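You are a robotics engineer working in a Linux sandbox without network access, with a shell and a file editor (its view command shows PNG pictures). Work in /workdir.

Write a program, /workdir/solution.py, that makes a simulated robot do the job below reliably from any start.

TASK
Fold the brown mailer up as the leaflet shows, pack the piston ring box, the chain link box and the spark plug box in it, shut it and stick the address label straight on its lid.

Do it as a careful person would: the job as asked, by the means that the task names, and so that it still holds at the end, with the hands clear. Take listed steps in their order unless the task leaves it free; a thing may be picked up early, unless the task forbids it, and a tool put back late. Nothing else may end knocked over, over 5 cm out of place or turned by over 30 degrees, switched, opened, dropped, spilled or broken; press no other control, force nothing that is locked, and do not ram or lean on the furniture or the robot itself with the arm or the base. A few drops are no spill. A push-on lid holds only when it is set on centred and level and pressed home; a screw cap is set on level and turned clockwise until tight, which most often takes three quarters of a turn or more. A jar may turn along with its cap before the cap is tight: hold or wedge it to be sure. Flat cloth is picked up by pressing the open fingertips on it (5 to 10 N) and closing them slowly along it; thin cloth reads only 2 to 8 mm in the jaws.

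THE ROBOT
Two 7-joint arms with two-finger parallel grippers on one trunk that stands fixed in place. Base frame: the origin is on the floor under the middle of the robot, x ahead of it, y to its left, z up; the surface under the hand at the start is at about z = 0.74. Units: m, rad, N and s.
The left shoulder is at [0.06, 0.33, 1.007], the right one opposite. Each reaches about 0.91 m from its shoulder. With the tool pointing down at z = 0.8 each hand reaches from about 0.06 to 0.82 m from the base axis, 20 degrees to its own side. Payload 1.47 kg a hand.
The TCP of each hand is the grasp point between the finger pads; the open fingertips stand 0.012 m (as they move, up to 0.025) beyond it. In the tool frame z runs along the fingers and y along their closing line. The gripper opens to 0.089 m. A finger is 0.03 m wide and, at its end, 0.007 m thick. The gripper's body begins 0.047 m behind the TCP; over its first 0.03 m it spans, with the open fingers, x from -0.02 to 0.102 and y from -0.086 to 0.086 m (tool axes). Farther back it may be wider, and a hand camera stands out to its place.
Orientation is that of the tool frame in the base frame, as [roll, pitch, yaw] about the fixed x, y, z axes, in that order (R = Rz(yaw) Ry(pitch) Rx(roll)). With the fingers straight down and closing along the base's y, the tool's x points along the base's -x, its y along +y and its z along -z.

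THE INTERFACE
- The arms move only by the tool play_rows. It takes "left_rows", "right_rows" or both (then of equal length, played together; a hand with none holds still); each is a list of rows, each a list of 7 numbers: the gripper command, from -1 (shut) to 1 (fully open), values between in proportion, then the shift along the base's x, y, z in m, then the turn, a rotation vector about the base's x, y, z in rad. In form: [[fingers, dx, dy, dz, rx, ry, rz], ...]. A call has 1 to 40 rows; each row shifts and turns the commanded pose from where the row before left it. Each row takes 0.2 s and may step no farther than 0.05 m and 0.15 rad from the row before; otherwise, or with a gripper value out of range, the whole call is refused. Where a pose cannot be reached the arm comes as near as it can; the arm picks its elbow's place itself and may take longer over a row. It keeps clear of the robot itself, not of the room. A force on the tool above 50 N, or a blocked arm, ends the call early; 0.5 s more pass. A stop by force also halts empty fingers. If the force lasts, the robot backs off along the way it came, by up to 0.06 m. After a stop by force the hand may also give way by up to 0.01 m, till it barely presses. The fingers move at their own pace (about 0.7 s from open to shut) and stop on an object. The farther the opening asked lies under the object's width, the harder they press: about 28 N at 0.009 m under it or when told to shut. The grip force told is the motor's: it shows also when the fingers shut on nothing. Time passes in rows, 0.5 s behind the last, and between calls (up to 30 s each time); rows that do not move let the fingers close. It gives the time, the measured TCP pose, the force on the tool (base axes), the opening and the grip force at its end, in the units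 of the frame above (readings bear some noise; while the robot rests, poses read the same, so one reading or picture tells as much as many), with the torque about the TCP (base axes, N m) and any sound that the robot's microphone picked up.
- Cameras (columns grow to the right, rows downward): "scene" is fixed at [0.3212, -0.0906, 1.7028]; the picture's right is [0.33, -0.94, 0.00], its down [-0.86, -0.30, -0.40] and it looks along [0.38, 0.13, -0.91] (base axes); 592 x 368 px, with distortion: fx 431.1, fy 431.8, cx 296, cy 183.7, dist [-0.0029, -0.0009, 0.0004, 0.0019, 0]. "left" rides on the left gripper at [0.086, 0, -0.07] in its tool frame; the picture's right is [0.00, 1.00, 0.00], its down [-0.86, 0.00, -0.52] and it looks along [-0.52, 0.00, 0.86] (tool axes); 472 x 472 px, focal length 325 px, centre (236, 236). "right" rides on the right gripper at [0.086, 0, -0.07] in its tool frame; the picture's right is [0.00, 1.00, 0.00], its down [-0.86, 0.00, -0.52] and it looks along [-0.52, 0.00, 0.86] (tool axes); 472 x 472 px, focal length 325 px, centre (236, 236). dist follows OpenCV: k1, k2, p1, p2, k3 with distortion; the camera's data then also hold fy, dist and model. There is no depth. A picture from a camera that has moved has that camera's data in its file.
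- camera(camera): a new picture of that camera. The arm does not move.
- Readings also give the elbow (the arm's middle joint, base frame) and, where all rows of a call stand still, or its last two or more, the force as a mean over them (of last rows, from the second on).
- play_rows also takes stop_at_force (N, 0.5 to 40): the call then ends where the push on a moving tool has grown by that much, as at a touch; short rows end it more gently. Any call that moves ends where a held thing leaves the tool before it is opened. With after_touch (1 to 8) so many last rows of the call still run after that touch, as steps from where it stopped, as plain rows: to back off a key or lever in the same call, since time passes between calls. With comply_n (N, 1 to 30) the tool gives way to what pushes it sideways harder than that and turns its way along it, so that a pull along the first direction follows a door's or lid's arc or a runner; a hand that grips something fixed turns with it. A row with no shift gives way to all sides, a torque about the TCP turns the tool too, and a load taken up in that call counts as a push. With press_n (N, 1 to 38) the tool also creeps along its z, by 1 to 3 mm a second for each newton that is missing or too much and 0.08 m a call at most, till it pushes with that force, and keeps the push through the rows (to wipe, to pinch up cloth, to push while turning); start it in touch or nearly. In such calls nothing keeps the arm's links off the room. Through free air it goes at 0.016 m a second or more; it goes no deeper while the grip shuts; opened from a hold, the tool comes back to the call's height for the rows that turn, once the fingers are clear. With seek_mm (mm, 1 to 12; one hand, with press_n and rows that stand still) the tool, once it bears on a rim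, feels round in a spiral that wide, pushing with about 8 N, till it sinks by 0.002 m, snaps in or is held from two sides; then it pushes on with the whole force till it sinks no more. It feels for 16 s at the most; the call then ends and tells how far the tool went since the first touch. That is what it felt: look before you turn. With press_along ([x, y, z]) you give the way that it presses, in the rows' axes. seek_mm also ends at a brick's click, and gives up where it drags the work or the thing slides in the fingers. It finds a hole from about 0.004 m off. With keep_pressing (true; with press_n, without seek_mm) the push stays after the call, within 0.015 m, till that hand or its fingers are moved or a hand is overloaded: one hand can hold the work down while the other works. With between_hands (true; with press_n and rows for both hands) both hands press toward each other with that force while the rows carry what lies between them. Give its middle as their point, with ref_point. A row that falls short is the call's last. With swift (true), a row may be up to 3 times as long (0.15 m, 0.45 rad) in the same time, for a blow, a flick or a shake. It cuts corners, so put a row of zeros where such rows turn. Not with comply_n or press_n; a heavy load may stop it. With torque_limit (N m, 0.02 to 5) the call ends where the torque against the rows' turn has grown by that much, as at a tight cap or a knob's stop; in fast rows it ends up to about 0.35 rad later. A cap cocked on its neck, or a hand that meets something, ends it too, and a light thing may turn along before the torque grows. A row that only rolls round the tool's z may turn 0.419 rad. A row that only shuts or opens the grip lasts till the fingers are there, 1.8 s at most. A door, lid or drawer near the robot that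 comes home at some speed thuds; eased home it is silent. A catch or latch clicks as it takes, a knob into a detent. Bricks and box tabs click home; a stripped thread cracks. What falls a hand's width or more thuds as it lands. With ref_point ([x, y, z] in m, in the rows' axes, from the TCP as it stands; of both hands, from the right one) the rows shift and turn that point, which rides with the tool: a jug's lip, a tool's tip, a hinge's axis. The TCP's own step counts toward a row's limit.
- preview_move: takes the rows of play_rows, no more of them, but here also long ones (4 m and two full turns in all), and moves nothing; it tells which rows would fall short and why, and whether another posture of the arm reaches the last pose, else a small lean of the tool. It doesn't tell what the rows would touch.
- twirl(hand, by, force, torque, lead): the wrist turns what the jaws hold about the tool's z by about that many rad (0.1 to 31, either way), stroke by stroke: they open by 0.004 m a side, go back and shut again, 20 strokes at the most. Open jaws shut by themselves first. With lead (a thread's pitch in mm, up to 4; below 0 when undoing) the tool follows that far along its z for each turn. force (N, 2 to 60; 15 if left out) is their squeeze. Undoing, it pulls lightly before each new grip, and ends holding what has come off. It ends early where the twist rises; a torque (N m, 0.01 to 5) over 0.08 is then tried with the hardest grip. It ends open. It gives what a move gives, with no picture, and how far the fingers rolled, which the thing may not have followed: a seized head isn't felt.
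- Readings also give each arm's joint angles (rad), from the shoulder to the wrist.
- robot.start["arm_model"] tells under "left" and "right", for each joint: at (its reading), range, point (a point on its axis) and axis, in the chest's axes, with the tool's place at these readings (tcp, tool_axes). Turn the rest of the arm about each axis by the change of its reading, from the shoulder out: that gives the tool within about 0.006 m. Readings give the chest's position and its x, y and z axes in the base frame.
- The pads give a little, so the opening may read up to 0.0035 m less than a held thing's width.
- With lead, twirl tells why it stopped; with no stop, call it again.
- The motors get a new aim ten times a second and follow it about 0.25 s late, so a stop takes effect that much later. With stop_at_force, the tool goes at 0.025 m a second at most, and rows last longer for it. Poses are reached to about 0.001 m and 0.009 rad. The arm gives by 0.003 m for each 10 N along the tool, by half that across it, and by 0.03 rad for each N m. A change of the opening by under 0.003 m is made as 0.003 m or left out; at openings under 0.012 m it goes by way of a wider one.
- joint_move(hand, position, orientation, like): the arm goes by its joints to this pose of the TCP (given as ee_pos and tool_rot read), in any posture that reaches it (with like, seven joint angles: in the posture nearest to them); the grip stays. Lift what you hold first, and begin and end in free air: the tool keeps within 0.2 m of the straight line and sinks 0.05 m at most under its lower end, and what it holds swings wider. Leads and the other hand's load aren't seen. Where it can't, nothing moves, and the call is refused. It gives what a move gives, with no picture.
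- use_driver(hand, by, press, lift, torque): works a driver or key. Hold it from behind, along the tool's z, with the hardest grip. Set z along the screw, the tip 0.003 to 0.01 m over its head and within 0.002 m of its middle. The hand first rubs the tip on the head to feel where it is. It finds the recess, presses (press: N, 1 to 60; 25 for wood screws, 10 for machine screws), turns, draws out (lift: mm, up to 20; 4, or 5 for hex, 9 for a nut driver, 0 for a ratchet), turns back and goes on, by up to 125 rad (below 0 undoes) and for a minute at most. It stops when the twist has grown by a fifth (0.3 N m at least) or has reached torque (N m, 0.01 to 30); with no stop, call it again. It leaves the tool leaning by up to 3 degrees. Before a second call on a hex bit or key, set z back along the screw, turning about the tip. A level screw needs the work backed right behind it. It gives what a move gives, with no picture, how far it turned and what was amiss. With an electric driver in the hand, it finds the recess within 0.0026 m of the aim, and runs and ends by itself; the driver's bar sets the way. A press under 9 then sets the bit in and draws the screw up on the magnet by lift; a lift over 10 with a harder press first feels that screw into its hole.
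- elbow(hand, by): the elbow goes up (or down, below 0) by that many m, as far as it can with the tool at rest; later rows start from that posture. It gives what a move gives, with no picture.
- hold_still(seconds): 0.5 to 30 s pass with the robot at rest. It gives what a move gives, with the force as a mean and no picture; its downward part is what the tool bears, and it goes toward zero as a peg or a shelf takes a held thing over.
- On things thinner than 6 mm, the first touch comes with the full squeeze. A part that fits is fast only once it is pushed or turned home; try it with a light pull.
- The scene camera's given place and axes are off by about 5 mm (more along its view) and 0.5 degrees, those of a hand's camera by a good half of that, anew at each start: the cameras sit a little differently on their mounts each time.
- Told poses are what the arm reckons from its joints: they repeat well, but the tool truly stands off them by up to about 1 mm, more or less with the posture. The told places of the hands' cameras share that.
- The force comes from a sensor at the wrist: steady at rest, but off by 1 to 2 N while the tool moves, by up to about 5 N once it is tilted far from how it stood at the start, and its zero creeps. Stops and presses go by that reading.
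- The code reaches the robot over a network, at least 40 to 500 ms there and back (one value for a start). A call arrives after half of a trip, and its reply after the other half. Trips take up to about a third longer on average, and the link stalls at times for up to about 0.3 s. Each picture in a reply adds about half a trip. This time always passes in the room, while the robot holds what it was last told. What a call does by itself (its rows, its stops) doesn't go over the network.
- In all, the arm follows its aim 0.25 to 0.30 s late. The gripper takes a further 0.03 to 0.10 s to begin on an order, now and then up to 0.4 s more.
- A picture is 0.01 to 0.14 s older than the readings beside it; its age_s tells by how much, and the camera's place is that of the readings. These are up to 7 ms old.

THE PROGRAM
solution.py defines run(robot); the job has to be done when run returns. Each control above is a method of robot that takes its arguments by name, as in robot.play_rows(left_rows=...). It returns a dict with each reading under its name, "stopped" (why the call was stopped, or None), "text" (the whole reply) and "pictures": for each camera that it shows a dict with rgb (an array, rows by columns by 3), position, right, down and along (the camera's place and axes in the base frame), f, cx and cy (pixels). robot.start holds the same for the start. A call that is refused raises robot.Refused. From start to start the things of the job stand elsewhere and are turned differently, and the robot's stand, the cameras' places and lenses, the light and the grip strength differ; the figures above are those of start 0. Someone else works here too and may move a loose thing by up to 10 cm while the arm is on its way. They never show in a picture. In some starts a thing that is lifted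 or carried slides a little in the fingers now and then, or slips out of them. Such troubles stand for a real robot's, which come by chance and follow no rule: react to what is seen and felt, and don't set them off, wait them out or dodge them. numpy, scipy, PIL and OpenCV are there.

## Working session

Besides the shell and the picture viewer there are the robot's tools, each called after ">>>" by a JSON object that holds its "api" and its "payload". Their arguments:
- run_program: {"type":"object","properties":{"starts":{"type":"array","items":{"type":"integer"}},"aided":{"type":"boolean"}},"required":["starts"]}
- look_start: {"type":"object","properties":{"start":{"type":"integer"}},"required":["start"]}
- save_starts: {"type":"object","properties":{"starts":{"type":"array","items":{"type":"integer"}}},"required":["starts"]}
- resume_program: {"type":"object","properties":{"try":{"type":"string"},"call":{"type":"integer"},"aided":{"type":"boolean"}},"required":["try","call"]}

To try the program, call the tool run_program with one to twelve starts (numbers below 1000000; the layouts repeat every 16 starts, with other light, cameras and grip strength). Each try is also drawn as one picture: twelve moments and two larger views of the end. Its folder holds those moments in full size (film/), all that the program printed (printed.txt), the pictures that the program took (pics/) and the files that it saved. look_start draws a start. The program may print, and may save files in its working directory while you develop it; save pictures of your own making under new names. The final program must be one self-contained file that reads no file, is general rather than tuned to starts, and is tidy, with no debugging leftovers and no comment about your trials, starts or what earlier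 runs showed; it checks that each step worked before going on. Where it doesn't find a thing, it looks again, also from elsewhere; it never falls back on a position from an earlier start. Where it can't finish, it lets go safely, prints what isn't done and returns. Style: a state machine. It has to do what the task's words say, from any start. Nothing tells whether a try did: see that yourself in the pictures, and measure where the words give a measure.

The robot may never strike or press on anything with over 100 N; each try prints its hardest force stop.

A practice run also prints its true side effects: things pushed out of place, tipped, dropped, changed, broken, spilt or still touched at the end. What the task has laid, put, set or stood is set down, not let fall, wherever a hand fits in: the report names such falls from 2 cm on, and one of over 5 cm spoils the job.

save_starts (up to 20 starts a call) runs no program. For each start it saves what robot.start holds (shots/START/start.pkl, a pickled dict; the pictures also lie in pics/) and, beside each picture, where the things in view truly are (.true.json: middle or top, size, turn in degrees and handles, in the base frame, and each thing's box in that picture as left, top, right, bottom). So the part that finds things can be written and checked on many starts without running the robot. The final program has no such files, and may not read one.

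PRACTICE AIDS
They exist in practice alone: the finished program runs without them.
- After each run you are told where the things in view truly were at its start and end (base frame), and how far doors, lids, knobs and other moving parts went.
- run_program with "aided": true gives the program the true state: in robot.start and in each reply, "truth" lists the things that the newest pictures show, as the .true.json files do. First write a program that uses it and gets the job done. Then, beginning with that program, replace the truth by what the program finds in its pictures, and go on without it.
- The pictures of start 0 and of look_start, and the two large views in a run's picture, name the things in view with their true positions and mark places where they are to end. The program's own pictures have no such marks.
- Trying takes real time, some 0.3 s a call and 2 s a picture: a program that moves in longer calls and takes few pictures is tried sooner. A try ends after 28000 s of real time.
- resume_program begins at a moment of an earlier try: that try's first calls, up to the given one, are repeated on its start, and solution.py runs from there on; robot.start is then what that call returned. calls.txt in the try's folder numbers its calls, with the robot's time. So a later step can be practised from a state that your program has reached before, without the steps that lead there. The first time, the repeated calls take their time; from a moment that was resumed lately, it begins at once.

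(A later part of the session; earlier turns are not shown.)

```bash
        arms.go(side, *mirrored(side, [220, 0, 200, 0, 0, 180], [245, 0, 60, 0, 0, 180]), step=45)
        arms.pry(side, (side * 221, 0), (-side, 0), 90 + 90 * side, 63, 7, (0, 15, 35, 55))
        push((229, arms.pose[side][2], 0), (229, 1, 0), step=15)
        push((211, 1, 0), (206, 12, 0), (196, 24, 0), (175, 35, 0), (150, 40, 5), (125, 40, 10), (108, 36, 12),
             (100, 24, 10), (100, 14, 6), step=8)
        arms.wait(6)
        push((108, 36, 12), (150, 42, 10), (195, 42, 0), step=15)
        arms.pry(side, (side * 160, 0), (-side, 0), 90 + 90 * side, 68, 7, (0, 15, 30, 42))
        push((146, 36, 0), (125, 42, 5), (105, 42, 10), (90, 40, 15), step=8)
        arms.wait(4)
        push((125, 45, 10), (170, 45, 0), (170, 110, 0), step=15)
        self.folds.update({('outer', side): 60, ('rim', side): 5, ('inner', side): 85})
        self.home(side)
        self.look(side, loose={('outer', side): (0, 95), ('inner', side): (0, 150)})
        require(self.folds['outer', side] > 30, 'the side wall does not stand')
        return 'lock_side'

    def lock_side(self):
        """Rolls the inner wall over the ears between the open jaws, and presses its tabs into the slots."""
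        arms, side = self.arms, self.side

        def go(*poses, **options):
            arms.go(side, *mirrored(side, *poses), **options)

        def inner_finger_at(x, z, gap, lean):
            return [x + gap / 2 * cos(lean) - drawn_back(gap) * sin(lean), 0,
                    z - gap / 2 * sin(lean) - drawn_back(gap) * cos(lean), lean, 0, 270]

        roll = [(135, 112, 62, 25), (110, 92, 62, 25), (76, 78, 60, 25), (58, 70, 48, 25), (56, 58, 42, 18),
                (59, 44, 36, 10), (62, 30, 32, 2), (63, 20, 30, 0)]
        go([200, 0, 200, 0, 0, 270], step=45)
        go(inner_finger_at(*roll[0]), gaps=[62])
        go(*[inner_finger_at(*spot) for spot in roll[1:]], gaps=[spot[2] for spot in roll[1:]], step=7)
        go([86, 0, 20, 0, 0, 270], gaps=[13], step=2)
        go([87.5, 0, 20, 0, 0, 270], gap=0, still=5)
        go([87.5, 0, 20, 0, 0, 270], gap=13, still=1)
        go([88, 7, 24, 0, -15, 270], [88, 12, 23, 0, -28, 270], [93, 12, 22, 0, -28, 270], step=6, swing=5.5, still=1)
        arms.heard, idle = '', arms.force(side)
        for z in (15, 11, 8, 5, 2, 0):
            go([93, 12, z, 0, -28, 270], step=3, still=2)
            if arms.heard.count('click') >= 2 or (arms.force(side) - idle)[2] > 30:
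                break
        go([89, 12, 24, 0, -28, 270], step=5)
        go([88, 12, 30, 0, -28, 270], gap=24, step=5, still=2)
        go([88, 0, 90, 0, -10, 270], step=20)
        self.folds.update({('outer', side): 90, ('rim', side): 88, ('inner', side): 92, ('front ear', side): 90,
                           ('back ear', side): 90})
        clicked = arms.heard.count('click') >= 2
        self.let_up(-side)
        require(clicked, 'the tabs have not clicked into the slots')
        self.fixed |= {(name, side) for name in ('outer', 'rim', 'inner', 'front ear', 'back ear')}
        self.folds.update(front=88, back=88)
        self.look()
        if side == RIGHT:
            self.side = LEFT
            return 'ears'
        self.fixed |= {'front', 'back'}
        return None

E
cat > src/z_dev.py <<'E'

import pickle, base64, sys, zlib, traceback, time
np.set_printoptions(precision=1,suppress=True,linewidth=200)
TR=open('trace.txt','w'); T={}; NC=[0]
def tplace(t): return np.r_[from_base(t['centre'])[:2],wrap(t['yaw']+90)]
SH={'front wall':'front','back wall':'back','lid':'lid','tuck flap':'tuck'}
for s_,n_ in NAME.items():
    for a_,b_ in(('front ear','front ear'),('back ear','back ear'),('lid wing','wing'),('outer wall','outer'),('wall top','rim'),('inner wall','inner')): SH[n_+' '+a_]=(b_,s_)
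def sh(k): return k[:2].upper() if isinstance(k,str) else 'LR'[k[1]>0]+k[0][:2]
def tfolds(): return {SH[k[13:]]:t['now'] for k,t in T.items() if k[13:] in SH and 'now' in t}
def f0(v): return ' '.join(f'{x:.0f}' for x in v)
def f1(v): return ' '.join(f'{x:.1f}' for x in v)
def tr(*a): print(*a,file=TR,flush=True)
class Spy:
    def __init__(s,robot): s.r=robot; s.start=robot.start; s.Refused=robot.Refused; s.note(robot.start)
    def note(s,r):
        for t in r.get('truth') or []: T[t['name']]=t
    def __getattr__(s,k):
        def f(**kw):
            NC[0]+=1; r=getattr(s.r,k)(**kw); s.note(r); return r
        return f
def where():
    fs=[f for f in traceback.extract_stack()[:-2] if f.name not in('call','play','go','by','run','<module>','_run_code','run_path','_run_module_as_main','_run_module_code','look2','push','<listcomp>')]
    return '/'.join(f'{f.name[:9]}:{f.lineno}' for f in fs[-2:])
_call=Arms.call
def call2(s,c,**kw):
    st=_call(s,c,**kw); H=lambda h:f"{'LR'[h>0]}[{f0(s.measured(h)[:3])}|{f0(s.force(h))}|g{s.opening(h):.0f}]"
    m=tplace(T['brown mailer']) if 'brown mailer' in T else s.frame; d=np.r_[to_local(s.frame,m[:2]),m[2]-s.frame[2],T.get('brown mailer',{}).get('tilt',0)]
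    tr(NC[0],f"t{s.reply['t']:.0f}",where(),H(LEFT),H(RIGHT),'M',f0(d),*[f'{sh(k)}={a:.0f}' for k,a in sorted(tfolds().items(),key=lambda e:sh(e[0])) if abs(a)>1.5 and k not in JOB.fixed],st[:60],*re.findall(r'heard.*|[^\n]*out of reach[^\n]*',s.reply['text']),c if c=='joint_move' else '')
    return st
Arms.call=call2
_look=Job.look
def look2(s,*h,**kw):
    t0=time.process_time()
    try: return _look(s,*h,**kw)
    finally:
        tf=tfolds(); tr('  LOOK',h,'err',f1(s.place-tplace(T['brown mailer'])) if T else '',*[f"{sh(k)}={a:.0f}/{tf.get(k,np.nan):.0f}" for k,a in s.folds.items() if k not in s.fixed],f'cpu{time.process_time()-t0:.1f}')
Job.look=look2
KEYS=('cameras','place','goal','label','ground','folds','fixed','boxes','packed','side')
def dump(j,state):
    d={k:getattr(j,k) for k in KEYS}; d['cameras']={k:vars(c) for k,c in j.cameras.items()}; d['ground']=j.ground and {'edge':j.ground.edge,'distance':np.round(j.ground.distance).astype(np.int16)}
    d['arms']={k:v for k,v in vars(j.arms).items() if k not in('robot','reply')}; d['state']=state; d['n']=NC[0]; d['t']=j.arms.reply['t']; d['p']=j.arms.reply['left_ee_pos']+j.arms.reply['right_ee_pos']; d['T']=T
    open(f'ck_{NC[0]:04d}_{state}.b64','wb').write(base64.b64encode(zlib.compress(pickle.dumps(d))))
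def restore(j,st):
    ds=[pickle.loads(zlib.decompress(base64.b64decode(b))) for b in CK]; d=min(ds,key=lambda d:abs(d['t']-st['t'])+1000*abs(np.array(d['p'])-np.r_[st['left_ee_pos'],st['right_ee_pos']]).sum())
    for k in KEYS: setattr(j,k,d[k])
    for k,v in d['cameras'].items(): j.cameras[k]=Camera(); vars(j.cameras[k]).update(v)
    j.ground=Ground.__new__(Ground); vars(j.ground).update(d['ground']); vars(j.arms).update(d['arms']); NC[0]=d['n']; T.update({**d['T'],**T}); return d['state']
def run(robot):
    global JOB
    robot=Spy(robot); JOB=j=Job(robot); state=restore(j,robot.start) if robot.start['t']>1 else 'survey'; log=[]
    try:
        while state and state not in STOP:
            tr('STATE',state,NC[0]); state=getattr(j,state)(); dump(j,state); log.append(f'{state}@{NC[0]}')
            if state=='clear_table': tr('goal',j.goal,'edge',j.ground.edge,j.arms.table,j.boxes)
    except Trouble as e: log.append(f'TROUBLE {e}'); tr('TROUBLE',e); j.view()
    print(*log[-3:])
E
cat > dev.sh <<'E'
#!/bin/bash
# dev.sh "stopstate,stopstate" ck files...
cd /workdir; cat src/[a-y]_*.py src/z_dev.py > solution.py
python3 - "$@" <<'P'
import sys
open('solution.py','a').write(f"STOP={sys.argv[1].split(',')!r}\nCK={[open(f).read() for f in sys.argv[2:]]!r}\n")
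P
python3 -c "import ast;ast.parse(open('solution.py').read())" && (python3 -m pyflakes solution.py 2>/dev/null | head)
E
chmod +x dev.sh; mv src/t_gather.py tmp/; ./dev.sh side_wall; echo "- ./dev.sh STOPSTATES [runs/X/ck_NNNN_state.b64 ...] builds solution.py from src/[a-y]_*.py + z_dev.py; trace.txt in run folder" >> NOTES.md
cat > tmp/tp.py <<'E'
import pickle,time,sys
exec(''.join(open(f'src/{f}.py').read() for f in('a_head','b_model','c_vision','d_motion','e_plan')))
np.set_printoptions(precision=0,suppress=True,linewidth=200)
def tplace(t): return np.r_[from_base(t['centre'])[:2],t['yaw']+90]
flat=mailer_shape({}); ims=[]
for s in (1,2,3,6,7,8):
    P=pickle.load(open(f'runs/083_start{s}/pics.pkl','rb')); T=P[-1][2]
    C={c:Camera() for c in('scene','left','right')}; V=[View(p,C[c],0) for c,p,_ in P]; V=[V[i] for i in (0,1,2,3,7,8,9)]
    pl,met=calibrate(V,tplace(T['brown mailer'])); t0=time.time()
    bx=[placed(block(BOXES[n][1]),tplace(T[n]))[0] for n in BOXES]
    G=Ground(V,bx+placed(flat,pl),tplace(T['address label'])); goal=working_place(G); r=slide_route(G,pl,goal)
    print(s,G.edge,pl,r,drag_spots(G,{},pl,pl+(r[0]-pl)/np.ceil(abs(r[0]-pl)[2]/45)),round(time.time()-t0,1))
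    im=np.dstack([np.where(G.distance>0,200,60)]*3).astype(np.uint8); im[G.cover(bx)>0]=(0,0,255); im=cv2.resize(im,None,fx=2,fy=2,interpolation=0)
    for p,c in zip([pl]+r[::-1],[(255,0,0),(0,160,0),(0,160,255)]):
        for q in G.cells(at_places(p,RIM)): cv2.circle(im,tuple((q*2).astype(int).tolist()),1,c,-1)
    for q in G.cells(at_places(goal,HAND_ROOM)): cv2.circle(im,tuple((q*2).astype(int).tolist()),2,(255,0,255),-1)
    ims.append(im[::-1])
cv2.imwrite('tmp/k.png',np.vstack([np.hstack(ims[:3]),np.hstack(ims[3:])]))
E
python3 tmp/tp.py
```

```text
1 350.0 [141. 454.   9.] [array([  5., 450.,   0.])] {-1: array([-50.,  85.]), 1: array([190.,   0.])} 0.1
2 250.0 [140. 335.   1.] [array([ -5., 420.,   0.])] {-1: array([-50.,  85.]), 1: array([190.,   0.])} 0.1
3 350.0 [ 11. 561. 105.] [array([-60., 500.,  70.]), array([-35., 450.,   0.])] {-1: array([-50., 170.]), 1: array([-50., -85.])} 0.1
6 445.0 [ 64. 583.  34.] [array([  0., 495.,   0.])] {-1: array([-50.,  85.]), 1: array([190.,   0.])} 0.1
7 400.0 [-49. 566.  11.] [array([  0., 450.,   0.])] {-1: array([-122.,    0.]), 1: array([122.,   0.])} 0.1
8 400.0 [-48. 615. -35.] [array([-80., 470., -24.]), array([  0., 450.,   0.])] {-1: array([-190.,    0.]), 1: array([50., 85.])} 0.1
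```

View /workdir/tmp/k.png

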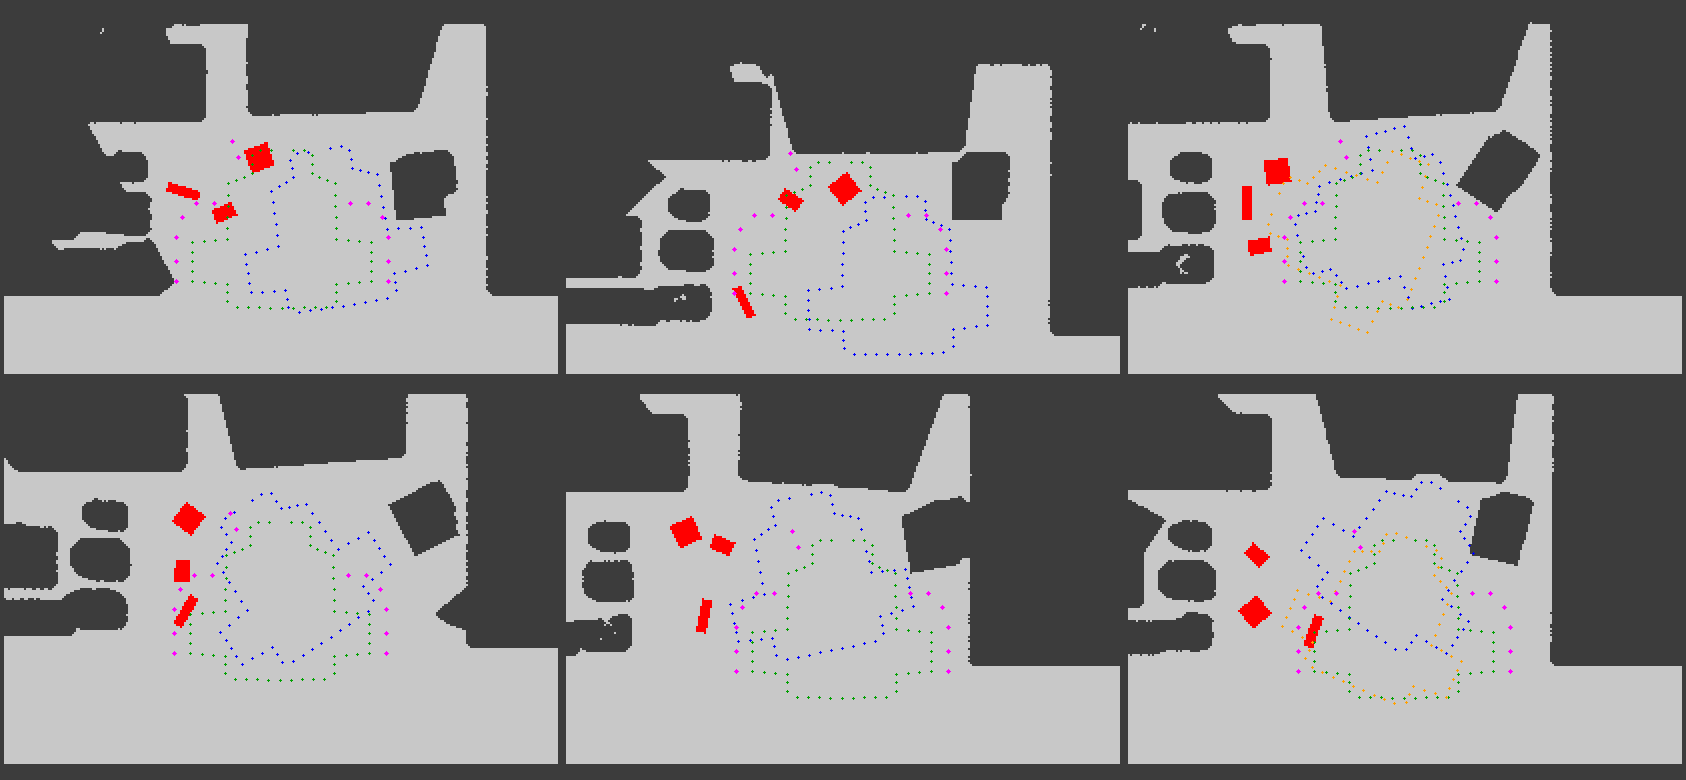

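```bash
cd /workdir && ls -la . src && wc -l src/* && cat dev.sh && cat src/a_head.py src/b_model.py
```

```text
.:
total 168
drwxr-xr-x  8 agent agent  4096 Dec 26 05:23 .
drwxr-xr-x 22 root  root   4096 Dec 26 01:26 ..
-rw-r--r--  1 agent agent  3937 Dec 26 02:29 clr.py
-rwxr-xr-x  1 agent agent   381 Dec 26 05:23 dev.sh
-rw-r--r--  1 agent agent    78 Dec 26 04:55 e.py
-rw-r--r--  1 agent agent   892 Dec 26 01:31 geo.py
-rw-r--r--  1 agent agent  1756 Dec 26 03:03 kin.py
-rwxr-xr-x  1 agent agent   124 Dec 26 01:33 last.sh
-rw-r--r--  1 agent agent 11936 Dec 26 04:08 lib.py
-rwxr-xr-x  1 agent agent    44 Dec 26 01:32 mk.sh
-rw-r--r--  1 agent agent   773 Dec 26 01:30 mont.py
drwxr-xr-x  2 agent agent  4096 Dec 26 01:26 pics
drwxr-xr-x 91 agent agent  4096 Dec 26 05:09 runs
drwxr-xr-x 18 agent agent  4096 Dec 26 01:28 shots
-rw-r--r--  1 agent agent 66452 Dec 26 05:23 solution.py
drwxr-xr-x  2 agent agent  4096 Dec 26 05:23 src
drwxr-xr-x  3 agent agent  4096 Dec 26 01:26 start0
-rw-r--r--  1 agent agent 12441 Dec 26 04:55 steps.py
drwxr-xr-x  2 agent agent  4096 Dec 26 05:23 tmp

src:
total 84
drwxr-xr-x 2 agent agent  4096 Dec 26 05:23 .
drwxr-xr-x 8 agent agent  4096 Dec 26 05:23 ..
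-rw-r--r-- 1 agent agent  1813 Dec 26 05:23 a_head.py
-rw-r--r-- 1 agent agent  3348 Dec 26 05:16 b_model.py
-rw-r--r-- 1 agent agent 13064 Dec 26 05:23 c_vision.py
-rw-r--r-- 1 agent agent 14502 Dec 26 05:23 d_motion.py
-rw-r--r-- 1 agent agent  3572 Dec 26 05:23 e_plan.py
-rw-r--r-- 1 agent agent 18277 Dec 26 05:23 f_job.py
-rw-r--r-- 1 agent agent  7838 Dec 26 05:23 g_fold.py
-rw-r--r-- 1 agent agent  4013 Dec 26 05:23 z_dev.py
   68 src/a_head.py
   75 src/b_model.py
  253 src/c_vision.py
  290 src/d_motion.py
   71 src/e_plan.py
  339 src/f_job.py
  149 src/g_fold.py
   57 src/z_dev.py
 1302 total
#!/bin/bash
# dev.sh "stopstate,stopstate" ck files...
cd /workdir; cat src/[a-y]_*.py src/z_dev.py > solution.py
python3 - "$@" <<'P'
import sys
open('solution.py','a').write(f"STOP={sys.argv[1].split(',')!r}\nCK={[open(f).read() for f in sys.argv[2:]]!r}\n")
P
python3 -c "import ast;ast.parse(open('solution.py').read())" && (python3 -m pyflakes solution.py 2>/dev/null | head)
"""Folds the mailer, packs the three boxes, shuts it and sticks the address label on its lid.

Lengths are in mm and angles in degrees. The world frame lies on the table top under the robot's middle:
x to the robot's right, y ahead, z up. A place is (x, y, turn). A hand's pose is
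(x, y, z of the shut fingertips, lean of the wrist toward x, toward y, bearing of the hand's camera).
"""
import re

import cv2
import numpy as np
from scipy import ndimage
from scipy.optimize import least_squares
from scipy.spatial.transform import Rotation

LEFT, RIGHT = -1, 1
SIDES = (LEFT, RIGHT)
NAME = {LEFT: 'left', RIGHT: 'right'}
UP = np.array([0.0, 0.0, 1.0])
BASE_TO_WORLD = np.array([[0.0, -1, 0], [1, 0, 0], [0, 0, 1]])
TABLE_HEIGHT = 740.0


class Trouble(Exception):
    """A step did not go as it should."""


def require(condition, complaint):
    if not condition:
        raise Trouble(complaint)


def sin(angle):
    return np.sin(np.radians(angle))


def cos(angle):
    return np.cos(np.radians(angle))


def norm(vector):
    return np.linalg.norm(vector, axis=-1)


def wrap(angle, period=360):
    return (angle + period / 2) % period - period / 2


def turned(*vector):
    """The matrix of a rotation vector."""
    return cv2.Rodrigues(np.radians(np.array(vector, float)))[0]


def to_world(place, points):
    """Points (x, y) or (x, y, z) of a thing at this place, in the world frame."""
    points = np.array(points, float)
    points[..., :2] = points[..., :2] @ turned(0, 0, place[2])[:2, :2].T + place[:2]
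    return points


def to_local(place, points):
    points = np.array(points, float)
    points[..., :2] = (points[..., :2] - place[:2]) @ turned(0, 0, place[2])[:2, :2]
    return points


def from_base(position):
    return BASE_TO_WORLD @ np.array(position) * 1000 - TABLE_HEIGHT * UP


# Shapes: every thing is a list of convex solids, each given by its corners.

CARD = 3.0
BOXES = {'piston ring box': ('red', (56, 56, 16)), 'chain link box': ('blue', (50, 32, 16)),
         'spark plug box': ('yellow', (78, 20, 20))}
LABEL_SIZE = (90, 70)
FEEDER_HEIGHT = 75.0


def both_halves(outline):
    return outline + [(-x, y) for x, y in reversed(outline)]


def rectangle(x0, x1, y0, y1):
    return [(x0, y0), (x1, y0), (x1, y1), (x0, y1)]


def prism(outline, low, high):
    return np.array([(x, y, z) for z in (low, high) for x, y in outline], float)


def mailer_panels():
    """name: (the panel it hangs on, a point on its crease, the way from the crease outward, its outlines)."""
    tuck = [(75, 221.6)] + [(55 + 20 * cos(a), 257.7 + 20 * sin(a)) for a in (0, 30, 60, 90)]
    panels = {
        'base': (None, None, None, [rectangle(-91, 91, -54, 54)]),
        'front': ('base', (0, -54), (0, -1), [rectangle(-87.5, 87.5, -116.5, -54)]),
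        'back': ('base', (0, 54), (0, 1), [rectangle(-87.5, 87.5, 54, 117.2)]),
        'lid': ('back', (0, 117.2), (0, 1), [rectangle(-79.5, 79.5, 117.2, 221.6)]),
        'tuck': ('lid', (0, 221.6), (0, 1), [both_halves(tuck)]),
    }
    right_half = {
        'front ear': ('front', 87.5, [[(87.5, -56.5), (132.5, -56.5), (136.8, -60), (136.8, -99), (112, -113),
                                       (87.5, -114.5)]]),
        'back ear': ('back', 87.5, [[(87.5, 57), (132.5, 57), (136.8, 60.5), (136.8, 99), (112, 113), (87.5, 115)]]),
        'wing': ('lid', 79.5, [[(79.5, 118.5), (90, 120.5), (105, 129.5), (120, 144.5), (133.2, 164), (133.2, 195.5),
                                (79.5, 215)]]),
        'outer': ('base', 91, [rectangle(91, 154, -55, 55)]),
        'rim': ('outer', 154, [rectangle(154, 160.7, -53, 53)]),
        'inner': ('rim', 160.7, [[(160.7, -51), (221.2, -48.2), (221.2, 48.2), (160.7, 51)],
                                 rectangle(221, 223.6, 19, 38), rectangle(221, 223.6, -38, -19)]),
    }
    for side in SIDES:
        for name, (parent, x, outlines) in right_half.items():
            panels[name, side] = ((parent, side) if parent in right_half else parent, (side * x, 0), (side, 0),
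                                  [[(side * px, py) for px, py in outline] for outline in outlines])
    return {name: (*rest, [prism(outline, 0, CARD) for outline in outlines])
            for name, (*rest, outlines) in panels.items()}


PANELS = mailer_panels()


def mailer_shape(folds):
    """The mailer with its creases at these angles; those left out lie flat."""
    moves, solids = {}, []
    for name, (parent, crease, outward, flat) in PANELS.items():
        turn, shift = moves.get(parent, (np.eye(3), np.zeros(3)))
        if folds.get(name):
            fold, crease = turned(outward[1] * folds[name], -outward[0] * folds[name], 0), np.r_[crease, CARD / 2]
            turn, shift = turn @ fold, shift + turn @ (crease - fold @ crease)
        moves[name] = turn, shift
        solids += [solid @ turn.T + shift for solid in flat]
    return solids


def block(size, foot=0.0):
    return [prism(rectangle(-size[0] / 2, size[0] / 2, -size[1] / 2, size[1] / 2), foot, foot + size[2])]


def placed(shape, place):
    corners = to_world(place, np.vstack(shape))
    return np.split(corners, np.cumsum([len(solid) for solid in shape])[:-1])
```

```bash
cd /workdir && cat src/c_vision.py
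```

```text
# Vision

# Log ratios of red and of blue to green, against those of the table.
HUES = {'table': (0, 0), 'grey': (0.22, 0.12), 'card': (0.39, -0.14), 'red': (0.85, -0.02), 'blue': (-0.12, 0.55),
        'yellow': (0.42, -0.58)}
KINDS = [*HUES, 'white', 'dark']


class Camera:
    """What is learnt about one camera: the table's colour in its pictures and the error of its mount."""

    def __init__(self):
        self.tint, self.mount = None, np.zeros(6)

    def kinds(self, rgb):
        """The index into KINDS of each pixel."""
        log = np.log(cv2.GaussianBlur(rgb, (0, 0), 0.7) + 4)
        hue, light = log[..., [0, 2]] - log[..., [1]], log.mean(-1)
        if self.tint is None:
            green = np.where((abs(hue[..., 0] - hue[..., 1]) < 0.3) & (light > 3.6), hue.sum(-1), 9)
            self.tint = np.median(np.dstack([hue, light])[green <= np.percentile(green, 5)], 0)
        for _ in range(3):
            table = norm(hue - self.tint[:2]) < 0.07
            if table.mean() > 0.03:
                self.tint = np.r_[np.median(hue[table], 0), np.median(light[table])]
        kinds = np.argmin([norm(hue - self.tint[:2] - known) for known in HUES.values()], 0)
        grey, light = kinds == KINDS.index('grey'), light - self.tint[2]
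        kinds[(grey & (light > 0.4)) | (rgb.min(-1) > 215)] = KINDS.index('white')
        kinds[(grey & (light < -0.1)) | (light < -1.2)] = KINDS.index('dark')
        return kinds


class View:
    """One picture with its camera."""

    def __init__(self, picture, camera, table):
        self.camera = camera
        self.given_position = from_base(picture['position']) - table * UP
        self.given_axes = BASE_TO_WORLD @ np.array([picture['right'], picture['down'], picture['along']]).T
        self.focal = np.array([picture['f'], picture.get('fy', picture['f'])])
        self.centre = np.array([picture['cx'], picture['cy']]) - 0.5
        self.distortion = np.zeros(5) if picture.get('dist') is None else picture['dist']
        self.rgb = np.asarray(picture['rgb'], np.float32)
        self.kinds = camera.kinds(self.rgb)
        self.card = self.evidence('card')

    @property
    def position(self):
        return self.given_position + self.given_axes @ self.camera.mount[:3]

    def project(self, points):
        seen = (points - self.position) @ self.given_axes @ turned(*self.camera.mount[3:])
        x, y = np.moveaxis(np.clip(seen[..., :2] / np.maximum(seen[..., 2:], 1), -4, 4), -1, 0)
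        k1, k2, p1, p2, k3 = self.distortion
        square = np.minimum(x * x + y * y, 3)
        radial = 1 + square * (k1 + square * (k2 + square * k3))
        return np.stack([x * radial + 2 * p1 * x * y + p2 * (square + 2 * x * x),
                         y * radial + 2 * p2 * x * y + p1 * (square + 2 * y * y)], -1) * self.focal + self.centre

    def mask(self, *kinds):
        return np.isin(self.kinds, [KINDS.index(kind) for kind in kinds]).astype(np.float32)

    def evidence(self, kind):
        """1 where a pixel is of this kind, -1 where it is not, little where the robot may hide it."""
        if kind == 'white':
            return 2 * self.mask(kind) - 1
        return 2 * self.mask(kind) - 1 + self.mask('dark') + 0.7 * self.mask('grey', 'white')

    def share(self, points, *kinds):
        """The share of these points that show one of the kinds."""
        return float(sample(self.mask(*kinds), self.project(points)[None]).mean())


def sample(image, pixels):
    return cv2.remap(image, pixels.astype(np.float32), None, cv2.INTER_LINEAR)


def silhouette(outlines, size):
    """The mask that convex solids cover, from their corners in pixels."""
    mask = np.zeros(size, np.uint8)
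    for corners in outlines:
        cv2.fillConvexPoly(mask, cv2.convexHull(np.round(corners * 8).astype(np.int32)), 1, shift=3)
    return mask


def grid(xs, ys, z=0.0):
    return np.stack(np.broadcast_arrays(np.array(xs)[None], np.array(ys)[:, None], z), -1).astype(float)


def search(view, kind, shape, near, reach, turns, cell, level=0.0):
    """The place within reach of near where the shape best matches pixels of its kind, and how well (up to 1)."""
    half, slack = int(norm(np.vstack(shape)[:, :2]).max() / cell) + 12, int(reach / cell)
    span = np.arange(-half - slack, half + slack + 1) * cell
    evidence = sample(view.evidence(kind), view.project(grid(near[0] + span, near[1] + span, level)))
    if kind != 'card':
        evidence = cv2.morphologyEx(evidence, cv2.MORPH_CLOSE, np.ones((int(6 / cell) * 2 + 1,) * 2))
    eye, best = view.position, (None, -1.0)
    for turn in turns:
        shadows = [eye[:2] + (solid - eye)[:, :2] * (eye[2] - level) / np.maximum(eye[2] - solid[:, 2:], 20)
                   for solid in placed(shape, (*near[:2], turn))]
        inside = silhouette([(shadow - near[:2]) / cell + half for shadow in shadows], (2 * half + 1,) * 2)
        around = cv2.dilate(inside, np.ones((3, 3)), iterations=4) - inside
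        pattern = inside / max(inside.sum(), 1) - around / max(around.sum(), 1)
        _, score, _, at = cv2.minMaxLoc(cv2.matchTemplate(evidence, pattern.astype(np.float32) / 2, cv2.TM_CCORR))
        if score > best[1]:
            best = np.r_[near[:2] + (np.array(at) - slack) * cell, turn], score
    return best


def outline_points(view, solids):
    """Points on the solids' joint outline, as weights on their corners, with their pixels and outward normals."""
    pixels = view.project(np.vstack(solids))
    starts = np.cumsum([0] + [len(solid) for solid in solids])
    weights, normals = [], []
    for start, end in zip(starts, starts[1:]):
        hull = start + cv2.convexHull(pixels[start:end].astype(np.float32), returnPoints=False).ravel()
        for first, second in zip(hull, np.roll(hull, -1)):
            along = pixels[second] - pixels[first]
            count = min(int(norm(along) / 4), 60)
            if count:
                part = (np.arange(count) + 0.5) / count
                weights.append(np.zeros((count, len(pixels))))
                weights[-1][:, first], weights[-1][:, second] = 1 - part, part
                normals.append(np.tile(np.array([along[1], -along[0]]) / norm(along), (count, 1)))
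    weights, normals = np.vstack(weights), np.vstack(normals)
    at = view.project(weights @ np.vstack(solids))
    covered = silhouette(np.split(pixels, starts[1:-1]), view.kinds.shape).astype(np.float32)
    keep = sample(covered, at[:, None] + normals[:, None] * np.array([[2.0], [4.0]])).max(1) < 0.5
    keep &= ((at > 4) & (at < np.array(view.kinds.shape[::-1]) - 5)).all(1)
    return weights[keep], at[keep], normals[keep]


def edges(view, solids, kind, beyond, reach):
    """Where the picture passes from kind to one of beyond, near the outline: weights, normals and positions."""
    weights, at, normals = outline_points(view, solids)
    if not len(at):
        return weights, normals, np.zeros(0)
    offsets = np.arange(-reach - 3.5, reach + 4, 0.5)
    line = at[:, None] + offsets[:, None] * normals[:, None]
    inside, outside = (ndimage.uniform_filter1d(sample(view.mask(*kinds), line), 3) for kinds in ([kind], beyond))
    passing = np.minimum(inside[:, 2:-12], outside[:, 12:-2])
    best = np.argmax((passing > 0.8) * 100.0 - abs(offsets[7:-7]), 1)
    rows = np.arange(len(at))
    found, offset = passing[rows, best] > 0.8, offsets[7:-7][best]
    for _ in range(2):
        colours = sample(view.rgb, at[:, None] + (offset[:, None] + np.arange(-2.5, 3, 0.5))[..., None] * normals[:, None])
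        colours -= colours.mean(-1, keepdims=True) * (kind != 'white')
        contrast = colours[:, :1] - colours[:, -1:]
        mix = ((colours - colours[:, -1:]) * contrast).sum(-1) / ((contrast ** 2).sum(-1) + 1)
        offset = offset + (np.clip(mix, 0, 1).sum(1) - 5.5) / 2
    return weights[found], normals[found], ((at * normals).sum(1) + offset)[found]


def fit(views, build, guess, spread, kind, beyond, reaches=(10, 5, 3)):
    """Moves the values that build makes solids of till their outline lies on the pictures' edges.

    Returns the values, how unsure each of them is, and the share of the edges that the outline meets.
    """
    values = guess = np.array(guess, float)
    for reach in reaches:
        found = [(view, *edges(view, build(values), kind, beyond, reach)) for view in views]

        def misses(trial):
            corners = np.vstack(build(trial))
            return np.concatenate([(view.project(weights @ corners) * normals).sum(1) - positions
                                   for view, weights, normals, positions in found] + [(trial - guess) / spread])

        result = least_squares(lambda change: misses(values + change), np.zeros(len(values)), loss='cauchy',
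                               f_scale=reach / 4, diff_step=1e-4, max_nfev=15)
        values = values + result.x
    met = abs(misses(values)[:-len(values)]) < 1.5
    unsure = np.sqrt(np.diag(np.linalg.inv(result.jac.T @ result.jac + 1e-6 * np.eye(len(values)))))
    return values, unsure, met.sum() / (len(met) + 3)


def agreement(views, solids):
    """How many pixels of card the solids cover in the pictures, less the others that they cover."""
    corners, cuts = np.vstack(solids), np.cumsum([len(solid) for solid in solids])[:-1]
    return sum(float(view.card[silhouette(np.split(view.project(corners), cuts), view.card.shape) > 0].sum())
               for view in views)


def fit_mailer(views, place, folds, free, reaches=(10, 5, 3)):
    """The mailer's place and the angles of its free creases, and whether the pictures pin the place down."""
    def build(values):
        return placed(mailer_shape({**folds, **dict(zip(free, values[3:]))}), values[:3])

    values, unsure, met = fit(views, build, np.r_[place, [folds[name] for name in free]],
                              np.r_[20, 20, 10, [1.5] * len(free)], 'card', ['table'], reaches)
    return values[:3], {**folds, **dict(zip(free, values[3:]))}, met > 0.55 and unsure[:3].max() < 0.8


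def scan_folds(views, place, folds, ranges):
    """Tries each crease through its range; an angle leaves the expected one only where the pictures say so."""
    expected, folds = folds, dict(folds)
    for step in (6, 2):
        for name, (low, high) in ranges.items():
            angles = np.arange(low, high + 1, step) if step == 6 else folds[name] + np.arange(-14, 15, step)
            folds[name] = max([folds[name], *angles], key=lambda angle: agreement(
                views, placed(mailer_shape({**folds, name: angle}), place)) - 4 * abs(angle - expected[name]))
    return folds


def calibrate(views, place):
    """Finds the errors of the cameras' mounts from views of the flat mailer, and with them its place."""
    cameras, flat = list({id(view.camera): view.camera for view in views}.values()), mailer_shape({})

    def build(values):
        for camera, mount in zip(cameras, values[3:].reshape(-1, 6)):
            camera.mount = mount
        return placed(flat, values[:3])

    spread = np.r_[30, 30, 10, np.tile([1, 1, 1, 0.1, 0.1, 0.1], len(cameras))]
    values, _, met = fit(views, build, np.r_[place, np.zeros(6 * len(cameras))], spread, 'card', ['table'],
                         (12, 8, 4, 3))
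    return values[:3], met


class Ground:
    """A map of the table top: where its front edge runs, and how far each spot is from things that stand on it."""

    CELL = 5.0
    XS, YS = np.arange(-700, 701, CELL), np.arange(130, 1101, CELL)

    def __init__(self, views, movable, label):
        spots = grid(self.XS, self.YS)
        bare = np.max([sample(view.mask('table'), view.project(spots)) for view in views], 0) > 0.5
        free = bare | (cv2.dilate(self.cover(movable), np.ones((7, 7))) > 0)
        bare = ndimage.binary_opening(bare, iterations=2)[:, abs(self.XS) < 350]
        self.edge = float(np.percentile(self.YS[bare.argmax(0)[bare.any(0)]], 25))
        free[(self.YS > 165) & (self.YS < self.edge + 15)] = True
        free = ndimage.binary_closing(free, iterations=2)
        free &= self.cover(placed([prism(rectangle(-60, 60, -35, 107), 0, 1)], label)) == 0
        self.distance = ((ndimage.distance_transform_edt(free) - ndimage.distance_transform_edt(~free))
                         * self.CELL).astype(np.float32)

    def cells(self, points):
        return (np.asarray(points)[..., :2] - [self.XS[0], self.YS[0]]) / self.CELL

    def cover(self, solids):
        return silhouette([self.cells(solid) for solid in solids], (len(self.YS), len(self.XS)))

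    def room(self, points, distance=None):
        """How far these points are from what stands on the table, or from what another map shows."""
        distance = self.distance if distance is None else distance
        column, row = np.moveaxis(np.round(self.cells(points)).astype(int), -1, 0)
        return distance[np.clip(row, 0, len(self.YS) - 1), np.clip(column, 0, len(self.XS) - 1)]

    def distances(self, solids):
        """A map of the distance from these solids."""
        return ndimage.distance_transform_edt(self.cover(solids) == 0) * self.CELL
```

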